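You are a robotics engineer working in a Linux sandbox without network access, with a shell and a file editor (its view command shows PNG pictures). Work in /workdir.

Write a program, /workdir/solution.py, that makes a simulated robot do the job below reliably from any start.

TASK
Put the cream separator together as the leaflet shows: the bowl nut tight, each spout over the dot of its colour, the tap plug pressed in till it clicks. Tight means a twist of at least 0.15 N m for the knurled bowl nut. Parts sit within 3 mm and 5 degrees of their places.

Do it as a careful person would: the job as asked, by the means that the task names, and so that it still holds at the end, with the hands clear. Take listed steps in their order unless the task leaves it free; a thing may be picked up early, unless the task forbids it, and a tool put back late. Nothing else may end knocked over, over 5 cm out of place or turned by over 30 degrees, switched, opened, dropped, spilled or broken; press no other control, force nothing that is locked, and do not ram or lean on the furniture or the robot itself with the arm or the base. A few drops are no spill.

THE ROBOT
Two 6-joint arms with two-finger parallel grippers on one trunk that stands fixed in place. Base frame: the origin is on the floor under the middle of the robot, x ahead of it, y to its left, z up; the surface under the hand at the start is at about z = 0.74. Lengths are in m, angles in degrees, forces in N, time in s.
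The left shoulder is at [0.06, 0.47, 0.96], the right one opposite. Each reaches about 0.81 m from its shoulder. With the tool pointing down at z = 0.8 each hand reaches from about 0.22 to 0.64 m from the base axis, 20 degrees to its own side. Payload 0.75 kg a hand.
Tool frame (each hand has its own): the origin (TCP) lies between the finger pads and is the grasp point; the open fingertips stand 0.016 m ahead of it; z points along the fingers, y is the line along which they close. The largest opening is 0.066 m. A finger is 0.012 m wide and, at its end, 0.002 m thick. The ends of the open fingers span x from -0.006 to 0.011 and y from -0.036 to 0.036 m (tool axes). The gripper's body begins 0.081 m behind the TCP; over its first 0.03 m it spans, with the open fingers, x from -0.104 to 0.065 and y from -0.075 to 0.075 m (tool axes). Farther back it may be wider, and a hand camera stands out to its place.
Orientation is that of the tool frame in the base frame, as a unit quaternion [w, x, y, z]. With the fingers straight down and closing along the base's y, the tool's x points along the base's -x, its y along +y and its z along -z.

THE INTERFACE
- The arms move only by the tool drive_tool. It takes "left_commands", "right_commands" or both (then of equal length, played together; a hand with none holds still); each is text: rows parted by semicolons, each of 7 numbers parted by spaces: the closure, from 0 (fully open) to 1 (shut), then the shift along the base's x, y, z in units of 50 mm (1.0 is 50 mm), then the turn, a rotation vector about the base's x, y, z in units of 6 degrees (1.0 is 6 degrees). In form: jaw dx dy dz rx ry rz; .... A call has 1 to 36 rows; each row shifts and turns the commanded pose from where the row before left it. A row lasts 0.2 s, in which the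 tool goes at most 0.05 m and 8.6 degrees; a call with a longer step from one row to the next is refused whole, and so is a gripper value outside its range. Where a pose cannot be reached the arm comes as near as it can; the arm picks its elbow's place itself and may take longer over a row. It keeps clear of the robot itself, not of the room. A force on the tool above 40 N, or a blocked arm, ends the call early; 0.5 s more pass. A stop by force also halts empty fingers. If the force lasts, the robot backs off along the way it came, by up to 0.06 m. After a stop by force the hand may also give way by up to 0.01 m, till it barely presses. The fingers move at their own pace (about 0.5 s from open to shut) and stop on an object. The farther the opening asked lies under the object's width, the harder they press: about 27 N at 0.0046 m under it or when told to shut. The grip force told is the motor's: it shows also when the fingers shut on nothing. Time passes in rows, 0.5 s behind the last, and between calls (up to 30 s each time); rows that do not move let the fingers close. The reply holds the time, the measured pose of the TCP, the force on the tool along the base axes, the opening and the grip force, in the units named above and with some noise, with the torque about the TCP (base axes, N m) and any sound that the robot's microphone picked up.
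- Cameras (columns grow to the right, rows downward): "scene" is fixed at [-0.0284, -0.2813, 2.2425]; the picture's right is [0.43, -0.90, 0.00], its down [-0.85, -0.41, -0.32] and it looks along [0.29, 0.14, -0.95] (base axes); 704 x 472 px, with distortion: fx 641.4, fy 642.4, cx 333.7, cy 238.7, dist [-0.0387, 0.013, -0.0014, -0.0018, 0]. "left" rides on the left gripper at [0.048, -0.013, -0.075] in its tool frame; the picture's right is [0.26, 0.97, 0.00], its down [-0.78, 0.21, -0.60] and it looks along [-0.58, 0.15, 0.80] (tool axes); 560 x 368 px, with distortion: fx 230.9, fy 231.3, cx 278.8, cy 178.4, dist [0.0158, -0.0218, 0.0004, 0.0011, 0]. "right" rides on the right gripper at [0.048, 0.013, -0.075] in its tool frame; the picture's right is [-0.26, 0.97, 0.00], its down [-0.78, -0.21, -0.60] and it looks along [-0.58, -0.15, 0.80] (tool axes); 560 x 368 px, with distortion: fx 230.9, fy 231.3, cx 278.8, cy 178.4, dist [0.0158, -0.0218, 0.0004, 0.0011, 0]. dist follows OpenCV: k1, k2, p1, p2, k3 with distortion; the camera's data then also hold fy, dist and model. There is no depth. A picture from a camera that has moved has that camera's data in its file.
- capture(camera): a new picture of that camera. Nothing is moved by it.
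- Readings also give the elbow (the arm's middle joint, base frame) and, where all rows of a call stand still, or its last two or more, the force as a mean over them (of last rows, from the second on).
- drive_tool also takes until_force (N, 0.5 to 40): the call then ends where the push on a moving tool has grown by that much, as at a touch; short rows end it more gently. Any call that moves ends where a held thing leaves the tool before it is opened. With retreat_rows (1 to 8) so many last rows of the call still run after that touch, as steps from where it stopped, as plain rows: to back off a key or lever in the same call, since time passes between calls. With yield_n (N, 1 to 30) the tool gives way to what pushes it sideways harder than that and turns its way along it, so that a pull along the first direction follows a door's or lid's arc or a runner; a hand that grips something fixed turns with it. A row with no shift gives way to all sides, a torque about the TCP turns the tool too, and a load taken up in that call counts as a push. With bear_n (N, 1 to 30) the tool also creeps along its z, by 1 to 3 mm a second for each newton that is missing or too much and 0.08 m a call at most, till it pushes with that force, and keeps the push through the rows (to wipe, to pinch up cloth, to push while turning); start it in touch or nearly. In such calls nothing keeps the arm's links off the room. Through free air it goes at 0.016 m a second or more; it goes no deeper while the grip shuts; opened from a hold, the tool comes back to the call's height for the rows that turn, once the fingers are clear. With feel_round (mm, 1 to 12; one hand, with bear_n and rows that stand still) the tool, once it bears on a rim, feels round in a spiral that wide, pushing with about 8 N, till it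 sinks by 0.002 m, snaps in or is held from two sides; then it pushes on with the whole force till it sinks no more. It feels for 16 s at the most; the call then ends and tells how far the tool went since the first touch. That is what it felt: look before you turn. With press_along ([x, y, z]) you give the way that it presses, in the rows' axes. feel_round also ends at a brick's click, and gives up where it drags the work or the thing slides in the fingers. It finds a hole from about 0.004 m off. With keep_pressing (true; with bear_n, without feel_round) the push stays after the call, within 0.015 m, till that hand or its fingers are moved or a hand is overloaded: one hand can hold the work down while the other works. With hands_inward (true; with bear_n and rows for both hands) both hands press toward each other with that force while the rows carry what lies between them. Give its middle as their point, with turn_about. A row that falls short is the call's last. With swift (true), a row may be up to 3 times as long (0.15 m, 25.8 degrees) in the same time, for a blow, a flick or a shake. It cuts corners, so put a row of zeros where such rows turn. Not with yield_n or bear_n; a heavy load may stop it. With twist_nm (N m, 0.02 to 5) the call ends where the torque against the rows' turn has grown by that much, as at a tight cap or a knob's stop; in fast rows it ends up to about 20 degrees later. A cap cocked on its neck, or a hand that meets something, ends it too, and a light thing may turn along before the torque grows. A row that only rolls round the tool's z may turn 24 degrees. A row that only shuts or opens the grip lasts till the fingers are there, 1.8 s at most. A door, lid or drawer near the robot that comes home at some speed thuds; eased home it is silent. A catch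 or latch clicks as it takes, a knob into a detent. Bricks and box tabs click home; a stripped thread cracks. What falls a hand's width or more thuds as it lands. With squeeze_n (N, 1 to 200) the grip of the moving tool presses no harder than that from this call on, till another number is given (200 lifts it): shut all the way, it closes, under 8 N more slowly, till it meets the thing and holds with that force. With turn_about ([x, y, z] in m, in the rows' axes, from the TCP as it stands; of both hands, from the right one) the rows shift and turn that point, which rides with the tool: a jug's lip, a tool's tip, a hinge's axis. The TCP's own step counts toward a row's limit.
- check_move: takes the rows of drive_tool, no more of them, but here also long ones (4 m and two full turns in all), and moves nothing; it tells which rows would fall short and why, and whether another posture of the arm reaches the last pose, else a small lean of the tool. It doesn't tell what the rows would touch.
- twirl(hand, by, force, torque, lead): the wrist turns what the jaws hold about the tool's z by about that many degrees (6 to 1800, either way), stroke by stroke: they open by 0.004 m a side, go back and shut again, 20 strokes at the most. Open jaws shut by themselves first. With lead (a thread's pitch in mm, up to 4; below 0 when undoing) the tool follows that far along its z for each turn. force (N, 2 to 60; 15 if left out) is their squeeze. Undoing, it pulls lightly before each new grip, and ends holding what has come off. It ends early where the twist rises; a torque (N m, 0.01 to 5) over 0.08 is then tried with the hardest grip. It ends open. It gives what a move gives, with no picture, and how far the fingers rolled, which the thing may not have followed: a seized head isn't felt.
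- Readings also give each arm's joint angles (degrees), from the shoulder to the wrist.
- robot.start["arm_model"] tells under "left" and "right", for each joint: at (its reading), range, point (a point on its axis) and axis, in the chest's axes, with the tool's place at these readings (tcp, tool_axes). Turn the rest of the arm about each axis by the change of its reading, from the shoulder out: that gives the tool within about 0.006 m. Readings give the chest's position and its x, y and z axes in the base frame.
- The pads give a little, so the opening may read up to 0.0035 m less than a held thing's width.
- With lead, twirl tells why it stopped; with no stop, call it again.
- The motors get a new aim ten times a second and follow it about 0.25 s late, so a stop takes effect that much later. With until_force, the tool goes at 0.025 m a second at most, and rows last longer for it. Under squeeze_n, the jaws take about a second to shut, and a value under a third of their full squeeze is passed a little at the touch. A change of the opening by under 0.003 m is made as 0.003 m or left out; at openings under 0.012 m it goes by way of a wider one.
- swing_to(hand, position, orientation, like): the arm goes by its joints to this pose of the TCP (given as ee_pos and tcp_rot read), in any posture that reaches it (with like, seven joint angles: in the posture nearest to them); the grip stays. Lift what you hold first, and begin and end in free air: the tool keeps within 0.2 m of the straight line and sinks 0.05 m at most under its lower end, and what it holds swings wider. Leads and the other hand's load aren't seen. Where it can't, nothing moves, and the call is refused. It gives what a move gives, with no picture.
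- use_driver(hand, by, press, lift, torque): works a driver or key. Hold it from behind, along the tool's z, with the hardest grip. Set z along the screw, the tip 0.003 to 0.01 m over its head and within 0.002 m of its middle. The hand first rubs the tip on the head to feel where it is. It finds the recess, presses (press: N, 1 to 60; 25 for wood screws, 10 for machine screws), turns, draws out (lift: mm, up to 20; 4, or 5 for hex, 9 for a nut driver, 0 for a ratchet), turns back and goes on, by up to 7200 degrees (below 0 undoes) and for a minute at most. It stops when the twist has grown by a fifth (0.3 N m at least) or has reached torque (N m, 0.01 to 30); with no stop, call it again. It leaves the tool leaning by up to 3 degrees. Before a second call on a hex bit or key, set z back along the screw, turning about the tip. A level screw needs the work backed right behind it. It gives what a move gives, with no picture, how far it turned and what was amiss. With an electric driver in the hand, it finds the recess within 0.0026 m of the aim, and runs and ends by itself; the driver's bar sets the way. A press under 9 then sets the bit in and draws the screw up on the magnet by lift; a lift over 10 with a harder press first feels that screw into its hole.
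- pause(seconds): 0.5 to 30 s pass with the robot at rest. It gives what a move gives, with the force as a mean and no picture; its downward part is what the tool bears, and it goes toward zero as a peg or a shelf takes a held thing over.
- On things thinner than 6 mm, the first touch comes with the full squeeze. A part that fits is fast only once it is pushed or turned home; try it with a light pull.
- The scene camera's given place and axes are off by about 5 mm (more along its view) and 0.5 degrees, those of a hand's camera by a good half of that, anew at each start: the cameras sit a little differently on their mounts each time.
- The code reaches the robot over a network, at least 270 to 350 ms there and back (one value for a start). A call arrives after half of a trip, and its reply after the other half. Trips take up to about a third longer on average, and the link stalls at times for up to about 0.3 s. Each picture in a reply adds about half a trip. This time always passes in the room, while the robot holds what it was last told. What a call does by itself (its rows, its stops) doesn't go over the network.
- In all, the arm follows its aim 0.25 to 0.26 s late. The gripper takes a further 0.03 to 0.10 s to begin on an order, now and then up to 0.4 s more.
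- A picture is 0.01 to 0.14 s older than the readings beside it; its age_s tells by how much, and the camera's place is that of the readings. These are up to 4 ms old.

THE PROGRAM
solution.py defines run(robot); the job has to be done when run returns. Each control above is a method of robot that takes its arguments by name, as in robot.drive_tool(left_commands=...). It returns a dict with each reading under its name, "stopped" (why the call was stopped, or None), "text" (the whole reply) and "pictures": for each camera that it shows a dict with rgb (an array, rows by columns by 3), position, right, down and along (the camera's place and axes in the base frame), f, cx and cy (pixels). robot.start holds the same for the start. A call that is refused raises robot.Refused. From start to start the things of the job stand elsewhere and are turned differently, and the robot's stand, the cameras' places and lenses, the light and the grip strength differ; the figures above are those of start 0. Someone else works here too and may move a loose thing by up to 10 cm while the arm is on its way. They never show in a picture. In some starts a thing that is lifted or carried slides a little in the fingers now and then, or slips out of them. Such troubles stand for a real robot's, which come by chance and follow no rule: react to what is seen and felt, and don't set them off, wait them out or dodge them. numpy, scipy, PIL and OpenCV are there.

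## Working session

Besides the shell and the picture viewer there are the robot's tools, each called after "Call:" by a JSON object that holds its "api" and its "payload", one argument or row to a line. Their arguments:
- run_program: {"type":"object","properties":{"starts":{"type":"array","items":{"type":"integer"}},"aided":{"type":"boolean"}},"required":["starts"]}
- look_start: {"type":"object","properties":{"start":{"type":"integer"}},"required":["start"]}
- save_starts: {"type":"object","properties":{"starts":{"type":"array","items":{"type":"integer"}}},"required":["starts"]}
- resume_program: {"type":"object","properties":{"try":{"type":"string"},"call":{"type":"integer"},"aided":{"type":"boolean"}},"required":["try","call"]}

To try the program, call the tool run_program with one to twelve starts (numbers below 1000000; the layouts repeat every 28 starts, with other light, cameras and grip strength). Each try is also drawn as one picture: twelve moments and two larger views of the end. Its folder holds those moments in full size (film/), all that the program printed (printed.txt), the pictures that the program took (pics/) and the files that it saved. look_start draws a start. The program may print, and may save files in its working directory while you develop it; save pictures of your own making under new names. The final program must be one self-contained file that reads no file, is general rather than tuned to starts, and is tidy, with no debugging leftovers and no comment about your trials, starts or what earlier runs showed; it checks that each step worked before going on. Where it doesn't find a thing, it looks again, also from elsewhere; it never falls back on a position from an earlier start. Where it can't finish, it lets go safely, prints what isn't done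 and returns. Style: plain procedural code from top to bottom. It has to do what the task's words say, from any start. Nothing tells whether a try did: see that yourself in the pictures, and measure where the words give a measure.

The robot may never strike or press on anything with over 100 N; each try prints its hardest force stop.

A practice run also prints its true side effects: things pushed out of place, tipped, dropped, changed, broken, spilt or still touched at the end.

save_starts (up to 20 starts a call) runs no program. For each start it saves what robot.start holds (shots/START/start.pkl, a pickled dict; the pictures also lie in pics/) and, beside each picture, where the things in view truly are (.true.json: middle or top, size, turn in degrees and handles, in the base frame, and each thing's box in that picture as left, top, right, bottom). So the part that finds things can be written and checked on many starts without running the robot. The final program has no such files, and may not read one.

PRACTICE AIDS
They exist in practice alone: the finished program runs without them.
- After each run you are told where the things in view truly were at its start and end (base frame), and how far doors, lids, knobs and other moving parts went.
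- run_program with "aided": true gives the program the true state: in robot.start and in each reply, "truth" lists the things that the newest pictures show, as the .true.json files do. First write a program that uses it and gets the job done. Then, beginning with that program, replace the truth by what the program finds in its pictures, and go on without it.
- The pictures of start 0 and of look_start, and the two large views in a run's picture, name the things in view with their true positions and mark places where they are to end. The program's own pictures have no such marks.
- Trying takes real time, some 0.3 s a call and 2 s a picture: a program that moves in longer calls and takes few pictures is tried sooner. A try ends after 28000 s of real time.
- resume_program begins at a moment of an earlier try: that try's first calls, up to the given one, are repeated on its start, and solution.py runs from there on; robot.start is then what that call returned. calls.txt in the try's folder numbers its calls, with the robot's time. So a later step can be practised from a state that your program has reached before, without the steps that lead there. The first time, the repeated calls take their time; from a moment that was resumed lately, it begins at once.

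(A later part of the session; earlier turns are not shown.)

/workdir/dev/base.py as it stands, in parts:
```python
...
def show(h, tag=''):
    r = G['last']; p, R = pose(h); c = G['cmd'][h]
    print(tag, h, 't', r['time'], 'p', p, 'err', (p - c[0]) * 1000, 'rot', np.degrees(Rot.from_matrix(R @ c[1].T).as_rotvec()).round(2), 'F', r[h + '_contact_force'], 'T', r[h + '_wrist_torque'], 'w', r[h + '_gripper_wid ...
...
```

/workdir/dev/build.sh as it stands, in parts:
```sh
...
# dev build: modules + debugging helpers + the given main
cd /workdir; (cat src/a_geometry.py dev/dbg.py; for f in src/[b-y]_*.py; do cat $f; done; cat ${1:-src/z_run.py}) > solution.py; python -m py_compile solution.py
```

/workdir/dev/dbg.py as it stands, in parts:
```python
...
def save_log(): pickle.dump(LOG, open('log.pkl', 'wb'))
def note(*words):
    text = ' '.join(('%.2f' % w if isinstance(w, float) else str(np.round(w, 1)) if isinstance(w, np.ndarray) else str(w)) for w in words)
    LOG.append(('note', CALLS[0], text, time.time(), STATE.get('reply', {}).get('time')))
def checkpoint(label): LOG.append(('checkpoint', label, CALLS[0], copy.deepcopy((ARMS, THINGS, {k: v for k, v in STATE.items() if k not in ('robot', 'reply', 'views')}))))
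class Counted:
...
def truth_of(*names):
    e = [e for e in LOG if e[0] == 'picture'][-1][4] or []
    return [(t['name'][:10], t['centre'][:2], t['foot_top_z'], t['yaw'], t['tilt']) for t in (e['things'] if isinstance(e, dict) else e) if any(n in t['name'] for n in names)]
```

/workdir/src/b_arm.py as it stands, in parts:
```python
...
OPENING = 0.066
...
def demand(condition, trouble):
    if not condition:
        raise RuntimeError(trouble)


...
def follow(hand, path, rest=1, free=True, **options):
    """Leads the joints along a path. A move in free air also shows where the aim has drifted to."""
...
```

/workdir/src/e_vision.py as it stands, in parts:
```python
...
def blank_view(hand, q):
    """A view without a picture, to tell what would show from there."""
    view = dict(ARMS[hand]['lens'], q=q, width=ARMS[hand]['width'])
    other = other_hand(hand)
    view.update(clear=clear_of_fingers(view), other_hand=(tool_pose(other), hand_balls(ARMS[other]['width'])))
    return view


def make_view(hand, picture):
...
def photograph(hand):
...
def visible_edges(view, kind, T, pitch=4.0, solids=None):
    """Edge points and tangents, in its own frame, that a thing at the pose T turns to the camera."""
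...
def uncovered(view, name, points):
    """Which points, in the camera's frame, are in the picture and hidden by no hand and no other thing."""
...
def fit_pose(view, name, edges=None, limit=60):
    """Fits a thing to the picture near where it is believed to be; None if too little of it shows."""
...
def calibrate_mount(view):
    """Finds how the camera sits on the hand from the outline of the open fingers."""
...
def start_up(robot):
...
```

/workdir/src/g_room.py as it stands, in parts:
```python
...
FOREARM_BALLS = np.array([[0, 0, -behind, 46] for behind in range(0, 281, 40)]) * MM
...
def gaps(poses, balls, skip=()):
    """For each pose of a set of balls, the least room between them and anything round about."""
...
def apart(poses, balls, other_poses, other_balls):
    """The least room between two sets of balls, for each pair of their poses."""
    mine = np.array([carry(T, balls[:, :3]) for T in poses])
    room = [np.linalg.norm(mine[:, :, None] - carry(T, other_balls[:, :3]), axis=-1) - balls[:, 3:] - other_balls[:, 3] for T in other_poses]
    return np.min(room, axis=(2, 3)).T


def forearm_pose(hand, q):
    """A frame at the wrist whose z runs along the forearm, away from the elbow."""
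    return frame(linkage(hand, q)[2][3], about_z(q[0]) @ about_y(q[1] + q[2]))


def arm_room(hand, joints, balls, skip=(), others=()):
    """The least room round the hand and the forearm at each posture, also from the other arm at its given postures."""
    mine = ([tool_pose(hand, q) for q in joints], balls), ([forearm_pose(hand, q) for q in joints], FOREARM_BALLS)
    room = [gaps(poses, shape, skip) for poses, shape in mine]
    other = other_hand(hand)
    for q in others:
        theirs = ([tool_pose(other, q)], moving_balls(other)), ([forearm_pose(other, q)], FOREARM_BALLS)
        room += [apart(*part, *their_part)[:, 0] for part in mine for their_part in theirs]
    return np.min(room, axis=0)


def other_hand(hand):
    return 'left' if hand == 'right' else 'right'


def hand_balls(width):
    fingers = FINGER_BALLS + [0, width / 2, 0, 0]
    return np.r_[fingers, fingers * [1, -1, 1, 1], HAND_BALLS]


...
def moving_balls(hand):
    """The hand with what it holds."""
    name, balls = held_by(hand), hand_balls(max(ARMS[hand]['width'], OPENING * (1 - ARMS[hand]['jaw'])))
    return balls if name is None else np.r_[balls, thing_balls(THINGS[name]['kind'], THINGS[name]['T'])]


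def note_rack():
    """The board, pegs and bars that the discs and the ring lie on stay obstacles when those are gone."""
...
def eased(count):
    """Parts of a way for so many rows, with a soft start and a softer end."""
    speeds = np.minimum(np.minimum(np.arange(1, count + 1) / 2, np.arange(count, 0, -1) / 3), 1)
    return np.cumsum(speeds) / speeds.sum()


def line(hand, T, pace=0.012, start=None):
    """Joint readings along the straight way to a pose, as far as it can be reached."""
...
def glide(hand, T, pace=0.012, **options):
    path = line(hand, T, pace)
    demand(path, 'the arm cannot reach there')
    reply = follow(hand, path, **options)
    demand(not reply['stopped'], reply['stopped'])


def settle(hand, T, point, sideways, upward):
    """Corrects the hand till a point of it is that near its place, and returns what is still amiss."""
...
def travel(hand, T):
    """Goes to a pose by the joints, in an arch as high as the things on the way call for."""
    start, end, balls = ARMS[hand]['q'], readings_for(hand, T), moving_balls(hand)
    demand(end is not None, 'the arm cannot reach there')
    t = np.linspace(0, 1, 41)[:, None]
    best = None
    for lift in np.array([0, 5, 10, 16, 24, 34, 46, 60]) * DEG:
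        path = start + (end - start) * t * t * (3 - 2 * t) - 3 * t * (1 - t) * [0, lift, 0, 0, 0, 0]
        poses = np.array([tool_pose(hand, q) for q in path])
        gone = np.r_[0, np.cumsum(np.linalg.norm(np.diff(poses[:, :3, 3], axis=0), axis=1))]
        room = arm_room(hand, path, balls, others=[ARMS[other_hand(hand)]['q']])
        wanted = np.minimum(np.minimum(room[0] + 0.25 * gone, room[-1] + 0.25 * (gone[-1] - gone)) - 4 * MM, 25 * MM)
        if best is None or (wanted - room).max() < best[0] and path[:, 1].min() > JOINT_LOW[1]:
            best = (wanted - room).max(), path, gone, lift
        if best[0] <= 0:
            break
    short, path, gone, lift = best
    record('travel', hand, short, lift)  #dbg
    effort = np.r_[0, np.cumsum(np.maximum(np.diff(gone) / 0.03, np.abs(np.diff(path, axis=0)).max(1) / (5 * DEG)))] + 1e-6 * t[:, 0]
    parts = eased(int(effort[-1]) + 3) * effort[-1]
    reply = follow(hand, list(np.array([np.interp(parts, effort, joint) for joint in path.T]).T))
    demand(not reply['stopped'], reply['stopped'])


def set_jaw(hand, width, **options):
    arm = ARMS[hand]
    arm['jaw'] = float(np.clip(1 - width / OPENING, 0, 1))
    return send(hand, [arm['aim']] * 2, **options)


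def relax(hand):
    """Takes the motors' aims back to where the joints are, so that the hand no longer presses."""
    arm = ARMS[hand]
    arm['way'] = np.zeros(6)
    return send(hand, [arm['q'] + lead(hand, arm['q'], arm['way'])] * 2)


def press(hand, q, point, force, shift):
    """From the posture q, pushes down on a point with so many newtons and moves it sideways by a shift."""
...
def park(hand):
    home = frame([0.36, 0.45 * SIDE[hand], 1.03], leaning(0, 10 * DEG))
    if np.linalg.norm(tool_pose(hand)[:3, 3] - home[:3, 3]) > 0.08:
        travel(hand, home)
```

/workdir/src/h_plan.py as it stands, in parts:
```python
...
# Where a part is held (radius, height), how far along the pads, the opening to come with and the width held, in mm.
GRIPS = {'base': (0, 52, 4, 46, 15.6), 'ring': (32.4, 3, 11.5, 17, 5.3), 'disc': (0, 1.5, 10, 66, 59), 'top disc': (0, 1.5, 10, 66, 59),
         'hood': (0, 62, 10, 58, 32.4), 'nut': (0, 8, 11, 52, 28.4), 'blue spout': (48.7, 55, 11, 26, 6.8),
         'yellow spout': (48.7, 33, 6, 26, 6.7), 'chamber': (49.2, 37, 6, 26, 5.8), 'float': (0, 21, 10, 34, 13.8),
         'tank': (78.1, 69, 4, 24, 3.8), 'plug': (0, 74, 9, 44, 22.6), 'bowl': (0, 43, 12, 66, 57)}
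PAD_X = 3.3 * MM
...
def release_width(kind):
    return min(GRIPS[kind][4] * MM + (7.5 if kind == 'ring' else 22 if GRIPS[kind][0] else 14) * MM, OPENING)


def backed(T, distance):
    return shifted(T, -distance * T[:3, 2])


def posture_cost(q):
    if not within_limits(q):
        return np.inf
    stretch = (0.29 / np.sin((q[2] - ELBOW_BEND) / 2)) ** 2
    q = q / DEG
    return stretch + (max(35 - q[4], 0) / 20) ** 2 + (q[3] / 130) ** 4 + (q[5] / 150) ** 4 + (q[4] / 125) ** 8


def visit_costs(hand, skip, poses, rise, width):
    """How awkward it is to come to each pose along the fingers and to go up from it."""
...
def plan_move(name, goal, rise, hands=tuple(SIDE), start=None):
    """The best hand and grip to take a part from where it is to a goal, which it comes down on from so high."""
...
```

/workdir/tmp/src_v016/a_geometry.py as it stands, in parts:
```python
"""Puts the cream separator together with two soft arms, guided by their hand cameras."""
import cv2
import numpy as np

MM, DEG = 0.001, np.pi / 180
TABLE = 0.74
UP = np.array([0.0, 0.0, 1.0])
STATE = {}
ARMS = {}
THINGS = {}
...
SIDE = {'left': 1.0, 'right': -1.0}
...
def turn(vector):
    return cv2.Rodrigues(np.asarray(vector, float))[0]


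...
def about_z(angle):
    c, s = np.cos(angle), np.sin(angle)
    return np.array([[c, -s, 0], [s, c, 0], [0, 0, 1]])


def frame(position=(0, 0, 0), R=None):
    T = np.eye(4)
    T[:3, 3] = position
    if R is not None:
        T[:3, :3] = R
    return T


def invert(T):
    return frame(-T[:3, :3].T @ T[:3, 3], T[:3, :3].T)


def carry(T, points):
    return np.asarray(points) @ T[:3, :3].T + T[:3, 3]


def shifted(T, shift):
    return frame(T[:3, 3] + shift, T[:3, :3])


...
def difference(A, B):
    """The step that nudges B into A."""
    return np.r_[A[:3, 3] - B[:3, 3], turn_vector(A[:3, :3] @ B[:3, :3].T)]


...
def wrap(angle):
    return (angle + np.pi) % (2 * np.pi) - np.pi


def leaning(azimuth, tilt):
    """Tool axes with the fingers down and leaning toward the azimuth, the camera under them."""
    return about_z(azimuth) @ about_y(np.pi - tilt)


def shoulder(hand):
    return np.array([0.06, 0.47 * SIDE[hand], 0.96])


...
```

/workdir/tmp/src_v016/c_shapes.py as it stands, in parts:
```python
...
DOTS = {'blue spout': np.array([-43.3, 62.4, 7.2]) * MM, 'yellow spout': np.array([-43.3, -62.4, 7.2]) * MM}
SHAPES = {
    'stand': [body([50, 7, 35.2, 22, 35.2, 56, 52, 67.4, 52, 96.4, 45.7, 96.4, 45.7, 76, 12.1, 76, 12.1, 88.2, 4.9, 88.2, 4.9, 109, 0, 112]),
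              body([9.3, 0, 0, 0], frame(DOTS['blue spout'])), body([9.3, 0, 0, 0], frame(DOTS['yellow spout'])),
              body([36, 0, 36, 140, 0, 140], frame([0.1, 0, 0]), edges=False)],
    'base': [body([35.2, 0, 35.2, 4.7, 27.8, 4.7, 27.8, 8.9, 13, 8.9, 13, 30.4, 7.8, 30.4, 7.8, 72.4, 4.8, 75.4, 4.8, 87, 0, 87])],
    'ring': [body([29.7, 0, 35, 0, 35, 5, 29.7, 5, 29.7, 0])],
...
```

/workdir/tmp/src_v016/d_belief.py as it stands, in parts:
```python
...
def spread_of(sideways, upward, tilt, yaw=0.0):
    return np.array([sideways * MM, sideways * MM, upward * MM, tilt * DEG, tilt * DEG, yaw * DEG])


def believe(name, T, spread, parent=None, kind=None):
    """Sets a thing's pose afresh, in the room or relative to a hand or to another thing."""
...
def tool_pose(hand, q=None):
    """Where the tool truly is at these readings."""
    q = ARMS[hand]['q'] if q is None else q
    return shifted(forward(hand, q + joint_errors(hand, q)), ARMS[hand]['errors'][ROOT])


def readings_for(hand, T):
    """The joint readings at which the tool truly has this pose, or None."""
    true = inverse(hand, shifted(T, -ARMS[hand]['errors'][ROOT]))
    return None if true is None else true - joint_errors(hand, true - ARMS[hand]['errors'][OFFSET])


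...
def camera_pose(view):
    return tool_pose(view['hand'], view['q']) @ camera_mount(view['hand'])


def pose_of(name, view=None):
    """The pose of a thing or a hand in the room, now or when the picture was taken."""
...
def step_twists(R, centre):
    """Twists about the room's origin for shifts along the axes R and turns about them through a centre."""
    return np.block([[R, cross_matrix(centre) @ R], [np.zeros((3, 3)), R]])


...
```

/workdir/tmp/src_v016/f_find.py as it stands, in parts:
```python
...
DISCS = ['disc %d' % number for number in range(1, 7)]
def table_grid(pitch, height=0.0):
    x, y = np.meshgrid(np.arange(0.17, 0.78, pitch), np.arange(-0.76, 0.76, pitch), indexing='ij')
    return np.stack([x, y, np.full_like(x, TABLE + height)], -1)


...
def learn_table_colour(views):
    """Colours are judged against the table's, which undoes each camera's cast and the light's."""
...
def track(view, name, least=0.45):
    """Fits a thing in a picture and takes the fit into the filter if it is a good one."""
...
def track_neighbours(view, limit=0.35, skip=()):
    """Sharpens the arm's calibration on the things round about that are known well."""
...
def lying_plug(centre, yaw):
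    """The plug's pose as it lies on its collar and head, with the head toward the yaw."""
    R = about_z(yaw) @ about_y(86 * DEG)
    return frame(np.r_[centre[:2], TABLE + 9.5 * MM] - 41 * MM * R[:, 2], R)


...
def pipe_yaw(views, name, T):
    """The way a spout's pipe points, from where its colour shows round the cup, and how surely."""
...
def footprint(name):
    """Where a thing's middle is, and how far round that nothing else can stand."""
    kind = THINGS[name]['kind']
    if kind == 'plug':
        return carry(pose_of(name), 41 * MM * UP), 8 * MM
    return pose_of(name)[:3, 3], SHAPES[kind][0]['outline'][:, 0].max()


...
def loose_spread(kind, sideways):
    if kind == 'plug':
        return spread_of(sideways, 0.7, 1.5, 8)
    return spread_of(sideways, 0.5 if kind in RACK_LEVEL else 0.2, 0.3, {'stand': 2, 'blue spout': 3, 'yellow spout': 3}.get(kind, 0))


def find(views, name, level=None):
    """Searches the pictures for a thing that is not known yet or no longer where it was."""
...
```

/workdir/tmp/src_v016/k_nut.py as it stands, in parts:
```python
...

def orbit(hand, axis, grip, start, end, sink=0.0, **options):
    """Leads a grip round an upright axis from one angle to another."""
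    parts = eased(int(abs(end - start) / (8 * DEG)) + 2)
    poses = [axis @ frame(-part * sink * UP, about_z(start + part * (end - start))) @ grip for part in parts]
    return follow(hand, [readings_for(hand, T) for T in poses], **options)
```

```bash
cd /workdir; sed -i "s/'ring': (32.4, 3, 11.5, 17, 5.3)/'ring': (32.4, 6.5, 11.5, 17, 5.3)/" src/h_plan.py
cat > src/i_survey.py <<'EOF'
# ---------------------------------------------------------------- looking round

SURVEY = ((0.27, 0.13, -5), (0.39, 0.13, 0), (0.47, 0.15, 10), (0.5, 0.42, 0), (0.38, 0.42, 0), (0.27, 0.42, -5))
SEARCH_ORDER = ['stand', 'blue spout', 'yellow spout', 'ring', 'top disc'] + DISCS + ['tank', 'chamber', 'hood', 'base', 'float', 'nut', 'holder', 'plug']


def coverage(view, spots):
    """Which places of a grid over the table lie well within a view."""
    points = carry(invert(camera_pose(view)), spots.reshape(-1, 3))
    shown = np.linalg.norm(points, axis=1) < 0.42
    shown[shown] = uncovered(view, None, points[shown])
    return cv2.blur(shown.reshape(spots.shape[:2]).astype(np.float32), (3, 3)) ** 3


def search(name, views=(), level=None):
    """Looks for a thing from one place after another, each time where most shows of what is still unseen."""
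    spots, views = table_grid(0.03, 0.01), list(views)
    chances = np.exp(-(np.linalg.norm(spots - pose_of(name)[:3, 3], axis=-1) / 0.13) ** 2) + 0.02
    for view in views:
        chances *= 1 - 0.8 * coverage(view, spots)
    lookouts = []
    for hand, x, y, azimuth in itertools.product(SIDE, (0.27, 0.38, 0.49, 0.58), (-0.05, 0.1, 0.25, 0.42), (-70, -10, 50)):
        for z in (1.0, 1.12):
            T = frame([x, y * SIDE[hand], z], leaning(azimuth * SIDE[hand] * DEG, 5 * DEG))
            q = readings_for(hand, T)
            if posture_cost(q) < 5 and arm_room(hand, [q], hand_balls(OPENING))[0] > 0.03:
                lookouts.append((hand, T, coverage(blank_view(hand, q), spots)))
                break
    for _ in range(10):
        hand, T, shown = lookouts.pop(int(np.argmax([(chances * lookout[2]).sum() for lookout in lookouts])))
        make_way(hand, [T])
        ARMS[hand]['jaw'] = 0.0
        travel(hand, T)
        views.append(photograph(hand))
        track_neighbours(views[-1], 0.3)
        note('search', name, hand, T[:3, 3] / MM)  #dbg
        if find(views, name, level):
            note('found', name, pose_of(name)[:3, 3] / MM)  #dbg
            return True
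        chances *= 1 - 0.8 * shown
    return False


def survey():
    """Photographs the whole table with both hands and finds every part."""
    views = []
    for hand in SIDE:
        calibrate_mount(make_view(hand, STATE['robot'].start['pictures'][hand]))
    for hand in ('right', 'left'):
        park(other_hand(hand))
        for x, y, tilt in SURVEY:
            travel(hand, frame([x, y * SIDE[hand], 1.0], leaning(0, tilt * DEG)))
            views.append(photograph(hand))
    learn_table_colour(views)
    for name in SEARCH_ORDER:
        find(views, name)
        note('find', name, not THINGS[name]['lost'], pose_of(name)[:3, 3] / MM)  #dbg
    for name in SEARCH_ORDER:
        if THINGS[name]['lost'] and name != 'holder':
            demand(search(name, views), 'the %s is nowhere to be seen' % name)
    note_rack()


EOF
cat >> src/g_room.py <<'EOF'


def make_way(hand, poses):
    """Takes the other arm back if it stands near any of these poses."""
    joints = [q for q in (readings_for(hand, T) for T in poses) if q is not None]
    other = other_hand(hand)
    if joints and arm_room(other, [ARMS[other]['q']], moving_balls(other), others=joints, room_too=False)[0] < 0.05:
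        park(other)


EOF
python - <<'EOF'
def sub(f, a, b):
    s=open(f).read(); assert a in s, (f, a); open(f,'w').write(s.replace(a,b,1))
s=open('src/g_room.py').read()
a=s.index('def arm_room'); b=s.index('def other_hand')
s=s[:a]+'''def arm_parts(hand, joints):
    return ([tool_pose(hand, q) for q in joints], moving_balls(hand)), ([forearm_pose(hand, q) for q in joints], FOREARM_BALLS)


def arm_room(hand, joints):
    """The least room round the hand, its load and the forearm at each posture."""
    return np.min([gaps(*part) for part in arm_parts(hand, joints)], axis=0)


def arms_apart(hand, joints, other_joints):
    """The least room between one arm at each posture and the other at any of its postures."""
    pairs = itertools.product(arm_parts(hand, joints), arm_parts(other_hand(hand), other_joints))
    return np.min([apart(*mine, *theirs) for mine, theirs in pairs], axis=(0, 2))


'''+s[b:]
open('src/g_room.py','w').write(s)
sub('src/g_room.py', "arm_room(hand, path, balls, others=[ARMS[other_hand(hand)]['q']])", "np.minimum(arm_room(hand, path), arms_apart(hand, path, [ARMS[other_hand(hand)]['q']]))")
sub('src/g_room.py', "start, end, balls = ARMS[hand]['q'], readings_for(hand, T), moving_balls(hand)", "start, end = ARMS[hand]['q'], readings_for(hand, T)")
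sub('src/g_room.py', "arm_room(other, [ARMS[other]['q']], moving_balls(other), others=joints, room_too=False)[0] < 0.05", "arms_apart(hand, joints, [ARMS[other]['q']]).min() < 0.05")
sub('src/i_survey.py', "arm_room(hand, [q], hand_balls(OPENING))[0]", "arm_room(hand, [q])[0]")
sub('src/a_geometry.py', "import cv2\n", "import itertools\n\nimport cv2\n")
sub('src/g_room.py', '''    mine = np.array([carry(T, balls[:, :3]) for T in poses])
    room = [np.linalg.norm(mine[:, :, None] - carry(T, other_balls[:, :3]), axis=-1) - balls[:, 3:] - other_balls[:, 3] for T in other_poses]
    return np.min(room, axis=(2, 3)).T
''','''    mine = np.concatenate([carry(T, balls[:, :3]) for T in poses])
    room = [(cdist(mine, carry(T, other_balls[:, :3])) - other_balls[:, 3]).min(1) for T in other_poses]
    return (np.reshape(room, (len(other_poses), len(poses), -1)) - balls[:, 3]).min(2).T
''')
sub('src/a_geometry.py', "import numpy as np\n", "import numpy as np\nfrom scipy.spatial.distance import cdist\n")
EOF
cat > src/j_skills.py <<'EOF'
# ---------------------------------------------------------------- watching the machine

# What a part goes onto; how high over the table its foot is when it is home, when it clears the machine,
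# when it begins to fit and when it is let go; and how far off centre it may then be. All in mm.
Seat = collections.namedtuple('Seat', 'onto home clear entry release slack')
SEATS = {'base': Seat('stand', 88, 126, 112, 89, 2.5), 'ring': Seat('base', 92.8, 187, 99, 98, 1.2),
         **{name: Seat('base', 98 + 4 * index, 187, 151, 110 + 4 * index, 3) for index, name in enumerate(DISCS)},
         'top disc': Seat('base', 122, 187, 141, 130, 3), 'hood': Seat('base', 97.8, 187, 128, 99, 2.5),
         'nut': Seat('base', 173, 189, 175, 172.5, 1.2), 'blue spout': Seat('stand', 89, 190, 96.5, 90.5, 2.5),
         'yellow spout': Seat('blue spout', 139, 190, 147, 140.5, 2.5), 'chamber': Seat('yellow spout', 173, 194, 181, 174.5, 2.5),
         'float': Seat('chamber', 183.6, 230, 187, 186.5, 1.6), 'tank': Seat('chamber', 211, 234, 219, 212.5, 2.5),
         'plug': Seat('tank', 222.6, 305, 236.6, 229, 2.5)}


def seat_of(name, height=None):
    """A part's pose when it is home, or straight above that."""
    stand, seat = pose_of('stand'), SEATS[name]
    place = np.r_[pose_of(seat.onto)[:2, 3], stand[2, 3] + (seat.home if height is None else height) * MM]
    return frame(place, stand[:3, :3] @ about_z(np.arctan2(DOTS[name][1], DOTS[name][0]) if name in DOTS else 0))


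def misfit(name):
    """How far a part is from home: sideways and upward in mm, tilted and turned in degrees."""
    T = invert(seat_of(name)) @ pose_of(name)
    turned = np.arctan2(T[1, 0], T[0, 0]) if name in DOTS else 0
    return np.array([np.hypot(*T[:2, 3]) / MM, T[2, 3] / MM, np.arccos(min(T[2, 2], 1)) / DEG, turned / DEG])


def tower():
    """The stand and those parts on it that may still show."""
    parts = [name for name in SEATS if name in THINGS and THINGS[name]['parent'] == 'stand' and not THINGS[name]['lost']]
    cups = [name for name in parts if SEATS[name].onto not in ('stand', 'base') or name in DOTS]
    return ['stand'] + (cups if len(cups) > 1 else [name for name in parts if name == 'base' or name in parts[-2:]])


def shown_count(view, name, T):
    seen = invert(camera_pose(view)) @ T
    return uncovered(view, name, carry(seen, visible_edges(view, THINGS[name]['kind'], seen, 8.0)[0])).sum()


def take_post(hand, name, busy):
    """Sends a hand where it sees a part's seat well and is clear of the other one at its poses of work."""
    other, seat = other_hand(hand), seat_of(name)
    busy_joints = [readings_for(other, T) for T in busy]
    middle = seat[:3, 3] + 0.02 * UP
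    ahead = np.arctan2(*(middle - shoulder(hand))[1::-1])
    distance = 0.17 + max(footprint(name)[1], footprint(SEATS[name].onto)[1])
    ARMS[hand]['jaw'] = 0.0
    posts = [tool_pose(hand)]
    for azimuth, rise in itertools.product(ahead + np.array([0, -25, 25, -55, 55]) * DEG, np.array([22, 38, 54]) * DEG):
        R = leaning(azimuth, 70 * DEG - rise)
        eye = middle + distance * about_z(azimuth) @ [-np.cos(rise), 0, np.sin(rise)]
        posts.append(frame(eye - R @ ARMS[hand]['mount'][:3, 3], R))
    merits = np.full(len(posts), -np.inf)
    for index, T in enumerate(posts):
        q = readings_for(hand, T)
        if posture_cost(q) < np.inf and arm_room(hand, [q])[0] > 0.02 and arms_apart(hand, [q], busy_joints)[0] > 0.03:
            view = dict(blank_view(hand, q), other_hand=(busy[0], hand_balls(ARMS[other]['width'])))
            own, below = shown_count(view, name, seat), sum(shown_count(view, part, pose_of(part)) for part in tower() if part != name)
            merits[index] = np.log(own + 5) + 0.6 * np.log(below + 20) - 0.15 * posture_cost(q) + 0.3 * (index == 0)
    demand(merits.max() > -np.inf, 'there is no place to watch from')
    note('post', hand, int(merits.argmax()), merits)  #dbg
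    if merits.argmax():
        travel(hand, posts[merits.argmax()])


def loosen(name, spread, pivot=None):
    """Allows for a thing having shifted by so much, and turned about a point, since it was last seen."""
    thing = THINGS[name]
    steps = np.eye(6) if pivot is None else step_twists(np.eye(3), pivot - thing['T'][:3, 3])
    STATE['P'][np.ix_(thing['slot'], thing['slot'])] += steps * np.square(spread) @ steps.T


def hunt(view, name, pivot, least=0.4):
    """Fits a thing that may have shifted and tipped about a point by more than a single fit would find."""
    thing, start = THINGS[name], THINGS[name]['T']
    loosen(name, np.r_[np.full(3, 3 * MM), np.full(3, 2.5 * DEG)], pivot)
    best = -np.inf, start
    for tip in [(0, 0)] + [(a * size, b * size) for size in (5, 11) for a, b in ((0, 1), (0, -1), (1, 0), (-1, 0))]:
        thing['T'] = frame(pivot, turn(np.r_[tip, 0] * DEG)) @ frame(-pivot) @ start
        fit = fit_pose(view, name)
        if fit is not None and fit['shown'] > 0.2:
            best = max(best, (fit['quality'] - 0.006 * np.hypot(*tip), thing['T']), key=lambda trial: trial[0])
    thing['T'] = best[1] if best[0] > least else start
    return track(view, name, least)


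def watch(hand, name):
    """Measures a part against the machine in one picture of the watching hand."""
    view = photograph(hand)
    before = misfit(name)  #dbg
    fits = [track(view, other) for other in tower() if other != name]
    fit = track(view, name, 0.4)
    note('watch', hand[0], name, fit and fit['quality'], [f and round(float(f['quality']), 2) for f in fits], before, misfit(name))  #dbg
    return fit


# ---------------------------------------------------------------- taking and setting down

def adopt(name, parent):
    believe(name, invert(pose_of(parent)) @ pose_of(name), np.zeros(6), parent)


def pad_of(name):
    return np.array([PAD_X, 0, GRIPS[THINGS[name]['kind']][2] * MM])


def holds(hand, name):
    held = GRIPS[THINGS[name]['kind']][4] * MM
    return 0.3 * held < ARMS[hand]['width'] < held + 3 * MM


def sight(hand, name):
    """Measures how the part lies in the hand, and what shows of the machine behind it."""
    thing, view = THINGS[name], photograph(hand)
    before = thing['T']  #dbg
    demand(holds(hand, name), 'it has slipped out')
    loosen(name, np.r_[np.full(3, 0.7 * MM), np.full(3, 1 * DEG)], pad_of(name))
    fit = fit_pose(view, name)
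    if fit is not None and fit['quality'] > 0.9 * thing['clarity'] and fit['surprise'] < 20:
        fit = track(view, name, 0.35)
    else:
        fit = hunt(view, name, pad_of(name), 0.35)
        note('hunted')  #dbg
    demand(fit, 'it does not show in the hand')
    thing['clarity'] = fit['quality']
    fits = [track(view, other) for other in tower()]
    note('sight', name, fit['quality'], 'moved', difference(thing['T'], before) / np.repeat([MM, DEG], 3), [f and round(float(f['quality']), 2) for f in fits], 'w', ARMS[hand]['width'] / MM)  #dbg


def take(name, plan):
    """Looks at a part from near by, grips it and lifts it."""
    hand, thing, pad = plan['hand'], THINGS[name], pad_of(name)
    ARMS[hand]['jaw'] = 1 - GRIPS[thing['kind']][3] * MM / OPENING
    travel(hand, backed(pose_of(name) @ plan['pick'], 0.055))
    view = photograph(hand)
    track_neighbours(view, skip=[name])
    loosen(name, loose_spread(thing['kind'], 2))
    before = pose_of(name)  #dbg
    fit = track(view, name)
    note('take look', name, fit and fit['quality'], difference(pose_of(name), before) / np.repeat([MM, DEG], 3))  #dbg
    thing['lost'] = not fit
    demand(fit, 'it is no longer where it was')
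    T = pose_of(name) @ plan['pick']
    glide(hand, backed(T, 0.022))
    settle(hand, backed(T, 0.022), pad, 2 * MM, 4 * MM)
    glide(hand, T, 0.008)
    settle(hand, T, pad, 1.3 * MM, 1.3 * MM)
    amiss = carry(T, pad) - carry(tool_pose(hand), pad)  #dbg
    set_jaw(hand, 0)
    note('closed', amiss / MM, 'after', (carry(T, pad) - carry(tool_pose(hand), pad)) / MM, 'width', ARMS[hand]['width'] / MM, ARMS[hand]['squeeze'])  #dbg
    demand(holds(hand, name), 'the grip missed it')
    adopt(name, hand)
    thing['T'][1, 3] -= carry(thing['T'], carry(plan['pick'], pad))[1]
    thing['clarity'] = np.inf
    glide(hand, shifted(tool_pose(hand), plan['lift'] * UP), 0.01)


def tool_for(name, goal, plan):
    """The tool's pose that brings the held part to a goal."""
    in_hand = THINGS[name]['T']
    M = plan['place'][:3, :3] @ in_hand[:3, :3]
    yaw = 0 if name in DOTS else np.arctan2(M[1, 0] - M[0, 1], M[0, 0] + M[1, 1])
    return goal @ frame(R=about_z(yaw)) @ invert(in_hand)


def sink(hand, T):
    """Goes down slowly to a pose, making up for any sideways error first."""
    level = shifted(T, (tool_pose(hand)[2, 3] - T[2, 3]) * UP)
    path = line(hand, level)[-1:] + line(hand, T, 0.004, level)
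    reply = follow(hand, path, free=False)
    demand(not reply['stopped'], reply['stopped'])


def lower(name, plan):
    """Lowers the held part into its place. Where it meets an edge, it goes up and is aimed afresh."""
    hand, seat = plan['hand'], SEATS[name]
    over = lambda height: tool_for(name, seat_of(name, height), plan)
    first = max(seat.entry - 4, seat.release)
    heights = np.linspace(first, seat.release, int(np.ceil((first - seat.release) / 12)) + 1)
    for attempt in range(10):
        glide(hand, over(seat.entry + 4), 0.008)
        if attempt % 3 == 0:
            sight(hand, name)
        watch(other_hand(hand), name)
        for height in heights:
            sink(hand, over(height))
            note('down to', height - seat.home, difference(pose_of(name), seat_of(name))[:3] / MM, STATE['reply'][hand + '_contact_force'])  #dbg
            if misfit(name)[1] + seat.home > height + 2.5:
                break
        demand(holds(hand, name), 'it has slipped out')
        loosen(name, np.r_[np.full(3, 0.4 * MM), np.full(3, 0.7 * DEG)], pad_of(name))
        watch(other_hand(hand), name)
        off, above, tilt, _ = misfit(name)
        if above + seat.home < seat.release + 3 and off < seat.slack and tilt < 3:
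            return
    raise RuntimeError('it does not go in')


def let_go(hand, name, parent):
    kind = THINGS[name]['kind']
    adopt(name, parent)
    set_jaw(hand, release_width(kind))
    T = tool_pose(hand)
    glide(hand, shifted(T, 0.045 * UP) if GRIPS[kind][0] else backed(T, 0.05), 0.01)


def put(name, plan):
    """Brings the held part over the machine and lowers it into its place."""
    hand, seat = plan['hand'], SEATS[name]
    sight(hand, name)
    travel(hand, tool_for(name, seat_of(name, seat.clear + 6), plan))
    sight(hand, name)
    watch(other_hand(hand), name)
    if seat.clear - seat.entry > 25:
        glide(hand, tool_for(name, seat_of(name, seat.clear), plan))
    lower(name, plan)


def plan_fitting(name, start=None):
    seat = SEATS[name]
    plan = plan_move(name, seat_of(name, seat.release), (seat.clear - seat.release) * MM, start=start)
    return plan and dict(plan, lift=(seat.clear - seat.home) * MM if THINGS[name]['parent'] else 0.05)


def free_spots(name):
    """Empty places on the table, first those that both hands reach best."""
    spots = table_grid(0.03)[2:-4, 8:-8].reshape(-1, 3)
    radius = 0.055 if name == 'plug' else footprint(name)[1] + 0.02
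    angles = np.arange(16) * np.pi / 8
    probes = np.concatenate([np.c_[r * np.cos(angles), r * np.sin(angles), np.full(16, z), np.zeros(16)]
                             for r in (0.1 * radius, 0.55 * radius, radius) for z in (0.006, 0.03, 0.06)])
    spots = spots[gaps([frame(spot) for spot in spots], probes, [name]) > 5.5 * MM]
    chosen = []
    for spot in sorted(spots, key=lambda spot: max(np.linalg.norm(spot - shoulder(hand)) for hand in SIDE)):
        if all(np.linalg.norm(spot - other) > 0.055 for other in chosen):
            chosen.append(spot)
    return chosen


def plan_relay(name, limit):
    """A move to a place on the table from which a part goes home more easily, if there is one."""
    best = None
    for spot in free_spots(name)[:8]:
        for yaw in np.arange(4) * np.pi / 2 if name == 'plug' or name in DOTS else [0]:
            goal = lying_plug(spot, yaw) if name == 'plug' else frame(spot, about_z(yaw))
            onward = plan_fitting(name, goal)
            plan = onward and onward['cost'] < limit and plan_move(name, goal, 0.05)
            if plan and onward['cost'] + 0.5 * plan['cost'] < limit:
                best, limit = dict(plan, goal=goal, lift=0.05), onward['cost'] + 0.5 * plan['cost']
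        if best and limit < 4:
            break
    return best


def relay(name, plan):
    """Moves a part to another place on the table."""
    hand, goal = plan['hand'], plan['goal']
    note('relay', name, hand, plan['tilt'], plan['cost'], goal[:3, 3] / MM)  #dbg
    park(other_hand(hand))
    take(name, plan)
    sight(hand, name)
    travel(hand, tool_for(name, shifted(goal, 0.04 * UP), plan))
    sight(hand, name)
    glide(hand, tool_for(name, shifted(goal, 8 * MM * UP), plan))
    sink(hand, tool_for(name, goal, plan))
    relax(hand)
    let_go(hand, name, None)
    believe(name, goal, loose_spread(name, 3))


# ---------------------------------------------------------------- checking and setting right

def inspect(name, hand):
    """Measures a part that has been let go on the machine, from both sides where there is any doubt."""
    thing = THINGS[name]
    believe(name, invert(pose_of('stand')) @ seat_of(name), spread_of(1.5, 1.5, 1.5, 4 if name in DOTS else 0), 'stand')
    spouts = [spout for spout in DOTS if THINGS[spout]['parent'] == 'stand']
    for spout in spouts:
        loosen(spout, spread_of(0.4, 0, 0, 3))
    seen = False
    for side in (other_hand(hand), hand):
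        if side == hand:
            take_post(hand, name, [tool_pose(other_hand(hand))])
        view = photograph(side)
        for spout in spouts:
            find_pipe(view, spout)
        fits = [track(view, other) for other in tower() if other != name]
        fit = track(view, name) or hunt(view, name, thing['T'][:3, 3])
        seen = seen or fit is not None
        note('inspect', side[0], name, fit and fit['quality'], [f and round(float(f['quality']), 2) for f in fits], misfit(name), [round(misfit(s)[3], 1) for s in spouts])  #dbg
        if seen and is_home(name) and not spouts:
            break
    thing['lost'] = not seen
    demand(seen, 'it does not show on the machine')


def find_pipe(view, name):
    """Takes a spout's turn afresh from its colour, where that shows it to have swung far."""
    T = pose_of(name)
    yaw, sureness = pipe_yaw([view], name, T)
    if sureness > 0.6 and abs(wrap(yaw)) > 6 * DEG:
        note('pipe swung', name, wrap(yaw) / DEG, sureness)  #dbg
        THINGS[name]['T'] = THINGS[name]['T'] @ frame(R=about_z(yaw))
        loosen(name, spread_of(0, 0, 0, 3))


def is_home(name):
    off, above, tilt, _ = misfit(name)
    return off < 2.8 and abs(above) < 2 and tilt < 3


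def turn_spout(name):
    """Takes a spout's pipe loosely between the fingers and leads it over its dot."""
    pipe = carry(SHAPES[name][1]['place'], 0.104 * UP)
    best = np.inf, None, None
    for hand, tilt in itertools.product(SIDE, np.arange(20, 81, 10) * DEG):
        R = leaning(np.pi, tilt)
        fork = frame(pipe - R @ [PAD_X, 0, 8 * MM], R)
        cost = visit_costs(hand, [name], [pose_of(name) @ fork, seat_of(name) @ fork], 0.005, 0.045).max()
        best = min(best, (cost, hand, fork), key=lambda choice: choice[0])
    _, hand, fork = best
    demand(hand, 'no hand reaches the pipe of the ' + name)
    axis, turned = seat_of(name), misfit(name)[3] * DEG
    T = axis @ frame(R=about_z(turned)) @ fork
    note('turn spout', name, hand, turned / DEG, best[0])  #dbg
    make_way(hand, [T, axis @ fork])
    ARMS[hand]['jaw'] = 1 - 0.045 / OPENING
    travel(hand, backed(T, 0.045))
    watch(hand, name)
    turned = misfit(name)[3] * DEG
    glide(hand, axis @ frame(R=about_z(turned)) @ fork, 0.008)
    set_jaw(hand, 0.014)
    orbit(hand, axis, fork, turned, -np.sign(turned) * 0.5 * DEG, pace=2 * DEG)
    set_jaw(hand, 0.045)
    THINGS[name]['T'] = THINGS[name]['T'] @ frame(R=about_z(-turned))
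    glide(hand, backed(tool_pose(hand), 0.045), 0.01)
    return hand


def orbit(hand, axis, grip, start, end, drop=0.0, pace=8 * DEG, **options):
    """Leads a grip round an upright axis from one angle to another."""
    parts = eased(int(abs(end - start) / pace) + 2)
    poses = [axis @ frame(-part * drop * UP, about_z(start + part * (end - start))) @ grip for part in parts]
    return follow(hand, [readings_for(hand, T) for T in poses], **options)


def press_plug(hand):
    """Presses the held plug straight down, harder by steps, till it clicks."""
    q, head = ARMS[hand]['q'], carry(pose_of('plug'), 0.074 * UP)
    shift = np.zeros(3)
    for force in range(4, 37, 4):
        if 'snap' in STATE['heard'] or 'click' in STATE['heard']:
            return
        reply = press(hand, q, head, force, shift)
        astray = (carry(pose_of('plug'), 0.074 * UP) - head) * [1, 1, 0]
        shift -= astray
        note('press', force, misfit('plug'), astray / MM, reply[hand + '_contact_force'], reply['stopped'], STATE['heard'])  #dbg
    raise RuntimeError('it does not click')


EOF
sed -i 's/^import itertools$/import collections\nimport itertools/' src/a_geometry.py
python - <<'EOF'
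s=open('/workdir/src/k_nut.py').read()
open('/workdir/src/k_nut.py','w').write(s[:s.index('def orbit')])
EOF
cat > src/m_job.py <<'EOF'
# ---------------------------------------------------------------- the job

def fit_part(name):
    """One try at bringing a part home from where it is."""
    if THINGS[name]['lost']:
        demand(search(name), 'it is nowhere to be seen')
    plan = plan_fitting(name)
    if THINGS[name]['parent'] is None and (plan is None or plan['cost'] > 5):
        detour = plan_relay(name, plan['cost'] if plan else np.inf)
        if detour:
            relay(name, detour)
            plan = plan_fitting(name)
    demand(plan, 'no hand can bring it home')
    note('plan', name, plan['hand'], int(plan['tilt']), plan['cost'])  #dbg
    hand, seat = plan['hand'], SEATS[name]
    pick = pose_of(name) @ plan['pick']
    places = [seat_of(name, height) @ plan['place'] for height in (seat.release, seat.clear)]
    take_post(other_hand(hand), name, places + [pick, backed(pick, 0.055), tool_pose(hand)])
    take(name, plan)
    STATE['heard'] = ''
    put(name, plan)
    if name == 'plug':
        press_plug(hand)
        relax(hand)
    let_go(hand, name, 'stand')
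    inspect(name, hand)
    demand(is_home(name), 'it does not sit right')
    for _ in range(5):
        astray = [spout for spout in DOTS if THINGS[spout]['parent'] == 'stand' and abs(misfit(spout)[3]) > 2.5]
        if not astray:
            break
        inspect(name, turn_spout(astray[0]))
    demand(not astray, 'a spout stays off its dot')


def recover(name):
    """Frees the hands after a try that went wrong."""
    for hand in SIDE:
        if THINGS[name]['parent'] == hand:
            adopt(name, None)
            THINGS[name]['lost'] = True
            set_jaw(hand, OPENING)
            glide(hand, shifted(tool_pose(hand), 0.05 * UP))


EOF
cat > dev/x7.py <<'EOF'
def run(robot):
    robot = Counted(robot)
    try:
        start_up(robot)
        survey()
        checkpoint('survey')
        for name in ['blue spout', 'yellow spout', 'chamber', 'float', 'tank', 'plug']:
            for attempt in range(3):
                try:
                    fit_part(name)
                    note('DONE', name, truth_of('spout', 'chamber', 'float', 'tank', 'plug'))
                    checkpoint(name)
                    break
                except RuntimeError as e:
                    note('TROUBLE', name, str(e)); print(name, e)
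                    photograph('left'); photograph('right')
                    if attempt == 2 or THINGS[name]['parent'] in ARMS and holds(THINGS[name]['parent'], name): return
                    recover(name)
    except Exception as e:
        import traceback; note('CRASH', traceback.format_exc()); print(traceback.format_exc()[-600:])
    finally:
        save_log()
EOF
dev/build.sh dev/x7.py; sed -i 's/THINGS\[n\]\[.lost.\]=True/THINGS[n]["lost"]=True/' dev/t8.py; timeout 550 python dev/t8.py 0 2 5 23
```

```text
 0 (40, -10) ba:l40/1.0 ri:l45/5.1 di:l35/2.9 di:r30/1.6 di:r20/1.3 di:l35/2.5 di:l35/2.4 di:r30/1.8 to:r20/1.6 ho:l40/1.4 nu:l35/2.8 bl:r20/2.1 ye:r20/1.5 ch:r20/0.5 fl:l35/3.8 ta:r25/0.5 22s
 2 (45, -5) ba:l35/1.0 ri:l45/5.1 di:l30/2.6 di:r35/2.0 di:r30/1.5 di:l35/2.4 di:l30/2.3 di:l30/2.1 to:r35/2.0 ho:l40/1.3 nu:l35/2.6 bl:r45/2.3 ye:r20/1.7 ch:r35/1.1 fl:l35/3.0 ta:r30/0.6 17s
 5 (45, -15) ba:l55/2.7 ri:l50/6.1 di:r45/3.7 di:r30/1.5 di:r20/1.3 di:l50/3.8 di:l50/4.3 di:r35/2.0 to:r25/1.6 ho:r45/1.7 nu:l55/4.3 bl:r20/2.3 ye:r20/1.3 ch:r25/0.4 fl:NONE ta:r25/0.5 18s
23 (50, -10) ba:l50/2.1 ri:l50/5.8 di:l50/3.7 di:r35/2.1 di:r30/1.5 di:l50/3.3 di:l45/4.4 di:l45/5.8 to:r30/1.9 ho:l55/2.7 nu:l50/3.8 bl:r45/2.3 ye:r20/1.3 ch:r35/0.7 fl:NONE ta:r30/0.6 13s
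```

Call:
{"api": "run_program", "payload": {
  "starts": [2,7,23],
  "aided": true
}}

```text
start 2: the program ran to its end; ended at 157 s after 65 calls; force stops 0; side effects: none; picture: runs/017_start2/film.png
truly, at the start (base frame, m): bowl base middle [0.6, 0.119, 0.783], turned -73.0 degrees; sealing ring middle [0.286, 0.348, 0.76], turned -83.0 degrees; cone disc middle [0.298, 0.259, 0.772], turned -83.0 degrees; cone disc middle [0.309, 0.17, 0.772], turned -83.0 degrees; cone disc middle [0.32, 0.08, 0.772], turned -83.0 degrees; cone disc middle [0.376, 0.359, 0.772], turned -83.0 degrees; cone disc middle [0.387, 0.27, 0.772], turned -83.0 degrees; cone disc middle [0.398, 0.181, 0.772], turned -83.0 degrees; brass top disc middle [0.41, 0.092, 0.777], turned -83.0 degrees; bowl hood middle [0.553, 0.427, 0.773], turned -7.0 degrees; skim milk spout middle [0.353, -0.213, 0.769], turned -18.0 degrees; cream spout middle [0.289, -0.394, 0.761], turned -91.0 degrees; float chamber middle [0.692, -0.189, 0.763], turned 146.0 degrees; milk float middle [0.407, 0.471, 0.753], turned -121.0 degrees; milk tank middle [0.557, -0.503, 0.78], turned 143.0 degrees; knurled bowl nut middle [0.582, 0.221, 0.746], turned 167.0 degrees
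truly, at the end (base frame, m): bowl base middle [0.6, 0.119, 0.783], turned -73.0 degrees; sealing ring middle [0.286, 0.348, 0.76], turned -83.0 degrees; cone disc middle [0.298, 0.259, 0.772], turned -83.0 degrees; cone disc middle [0.32, 0.08, 0.772], turned -83.0 degrees; cone disc middle [0.376, 0.359, 0.772], turned -83.0 degrees; cone disc middle [0.387, 0.27, 0.772], turned -83.0 degrees; cone disc middle [0.398, 0.181, 0.772], turned -83.0 degrees; brass top disc middle [0.41, 0.092, 0.777], turned -83.0 degrees; bowl hood middle [0.553, 0.427, 0.773], turned -7.0 degrees; skim milk spout middle [0.436, -0.024, 0.858], turned 126.0 degrees; cream spout middle [0.289, -0.394, 0.761], turned -91.0 degrees; float chamber middle [0.692, -0.189, 0.763], turned 146.0 degrees; milk float middle [0.407, 0.471, 0.753], turned -121.0 degrees; milk tank middle [0.557, -0.503, 0.78], turned 143.0 degrees; knurled bowl nut middle [0.582, 0.221, 0.746], turned 167.0 degrees; tap plug middle [0.521, -0.257, 0.75], turned -72.0 degrees
blue spout the grip missed it
blue spout it is no longer where it was
blue spout it does not sit right

start 7: the program ran to its end; ended at 255 s after 108 calls; force stops 0; side effects: none; picture: runs/017_start7/film.png
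truly, at the start (base frame, m): bowl base middle [0.483, 0.094, 0.783], turned 170.0 degrees; sealing ring middle [0.253, 0.41, 0.76], turned -93.0 degrees; cone disc middle [0.249, 0.32, 0.772], turned -93.0 degrees; cone disc middle [0.244, 0.23, 0.772], turned -93.0 degrees; cone disc middle [0.239, 0.141, 0.772], turned -93.0 degrees; cone disc middle [0.343, 0.406, 0.772], turned -93.0 degrees; cone disc middle [0.338, 0.316, 0.772], turned -93.0 degrees; cone disc middle [0.334, 0.226, 0.772], turned -93.0 degrees; brass top disc middle [0.329, 0.136, 0.777], turned -93.0 degrees; bowl hood middle [0.511, 0.223, 0.773], turned -104.0 degrees; skim milk spout middle [0.281, -0.218, 0.769], turned -15.0 degrees; cream spout middle [0.274, -0.434, 0.761], turned 164.0 degrees; float chamber middle [0.483, -0.252, 0.763], turned -158.0 degrees; milk float middle [0.494, 0.319, 0.753], turned 73.0 degrees; milk tank middle [0.497, -0.469, 0.78], turned -15.0 degrees; knurled bowl nut middle [0.428, 0.361, 0.746], turned -104.0 degrees
truly, at the end (base frame, m): bowl base middle [0.483, 0.094, 0.783], turned 170.0 degrees; sealing ring middle [0.253, 0.41, 0.76], turned -93.0 degrees; cone disc middle [0.249, 0.32, 0.772], turned -93.0 degrees; cone disc middle [0.244, 0.23, 0.772], turned -93.0 degrees; cone disc middle [0.239, 0.141, 0.772], turned -93.0 degrees; cone disc middle [0.343, 0.406, 0.772], turned -93.0 degrees; cone disc middle [0.338, 0.316, 0.772], turned -93.0 degrees; cone disc middle [0.334, 0.226, 0.772], turned -93.0 degrees; brass top disc middle [0.329, 0.136, 0.777], turned -93.0 degrees; bowl hood middle [0.511, 0.223, 0.773], turned -104.0 degrees; skim milk spout middle [0.341, -0.02, 0.864], turned 120.0 degrees; cream spout middle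 [0.274, -0.434, 0.761], turned 164.0 degrees; float chamber middle [0.483, -0.252, 0.763], turned -158.0 degrees; milk float middle [0.494, 0.319, 0.753], turned 73.0 degrees; milk tank middle [0.497, -0.469, 0.78], turned -15.0 degrees; knurled bowl nut middle [0.428, 0.361, 0.746], turned -104.0 degrees
blue spout it does not show on the machine
blue spout it is nowhere to be seen
blue spout it is nowhere to be seen

start 23: the program ran to its end; ended at 382 s after 158 calls; force stops 0; side effects: sep float on the floor; picture: runs/017_start23/film.png
truly, at the start (base frame, m): bowl base middle [0.596, 0.058, 0.783], turned 10.0 degrees; sealing ring middle [0.359, 0.338, 0.76], turned -92.0 degrees; cone disc middle [0.355, 0.248, 0.772], turned -92.0 degrees; cone disc middle [0.352, 0.158, 0.772], turned -92.0 degrees; cone disc middle [0.348, 0.068, 0.772], turned -92.0 degrees; cone disc middle [0.449, 0.334, 0.772], turned -92.0 degrees; cone disc middle [0.445, 0.244, 0.772], turned -92.0 degrees; cone disc middle [0.441, 0.154, 0.772], turned -92.0 degrees; brass top disc middle [0.438, 0.064, 0.777], turned -92.0 degrees; bowl hood middle [0.549, 0.18, 0.773], turned -82.0 degrees; skim milk spout middle [0.431, -0.268, 0.769], turned -15.0 degrees; cream spout middle [0.416, -0.448, 0.761], turned -98.0 degrees; float chamber middle [0.679, -0.273, 0.763], turned 60.0 degrees; milk float middle [0.586, 0.405, 0.753], turned 27.0 degrees; milk tank middle [0.624, -0.488, 0.78], turned -28.0 degrees; knurled bowl nut middle [0.574, 0.276, 0.746], turned 41.0 degrees
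truly, at the end (base frame, m): bowl base middle [0.596, 0.058, 0.783], turned 10.0 degrees; sealing ring middle [0.359, 0.338, 0.76], turned -92.0 degrees; cone disc middle [0.355, 0.248, 0.772], turned -92.0 degrees; cone disc middle [0.352, 0.158, 0.772], turned -92.0 degrees; cone disc middle [0.348, 0.068, 0.772], turned -92.0 degrees; cone disc middle [0.449, 0.334, 0.772], turned -92.0 degrees; cone disc middle [0.445, 0.244, 0.772], turned -92.0 degrees; cone disc middle [0.441, 0.154, 0.772], turned -92.0 degrees; brass top disc middle [0.438, 0.064, 0.777], turned -92.0 degrees; bowl hood middle [0.549, 0.18, 0.773], turned -82.0 degrees; skim milk spout middle [0.487, -0.073, 0.858], turned 125.0 degrees; cream spout middle [0.486, -0.126, 0.9], turned -124.0 degrees; float chamber middle [0.504, -0.099, 0.936], turned 90.0 degrees; milk float middle [0.237, -0.068, 0.013], turned -110.0 degrees; milk tank middle [0.624, -0.488, 0.78], turned -28.0 degrees; knurled bowl nut middle [0.574, 0.276, 0.746], turned 41.0 degrees
float it is no longer where it was
float no hand can bring it home
float no hand can bring it home
```

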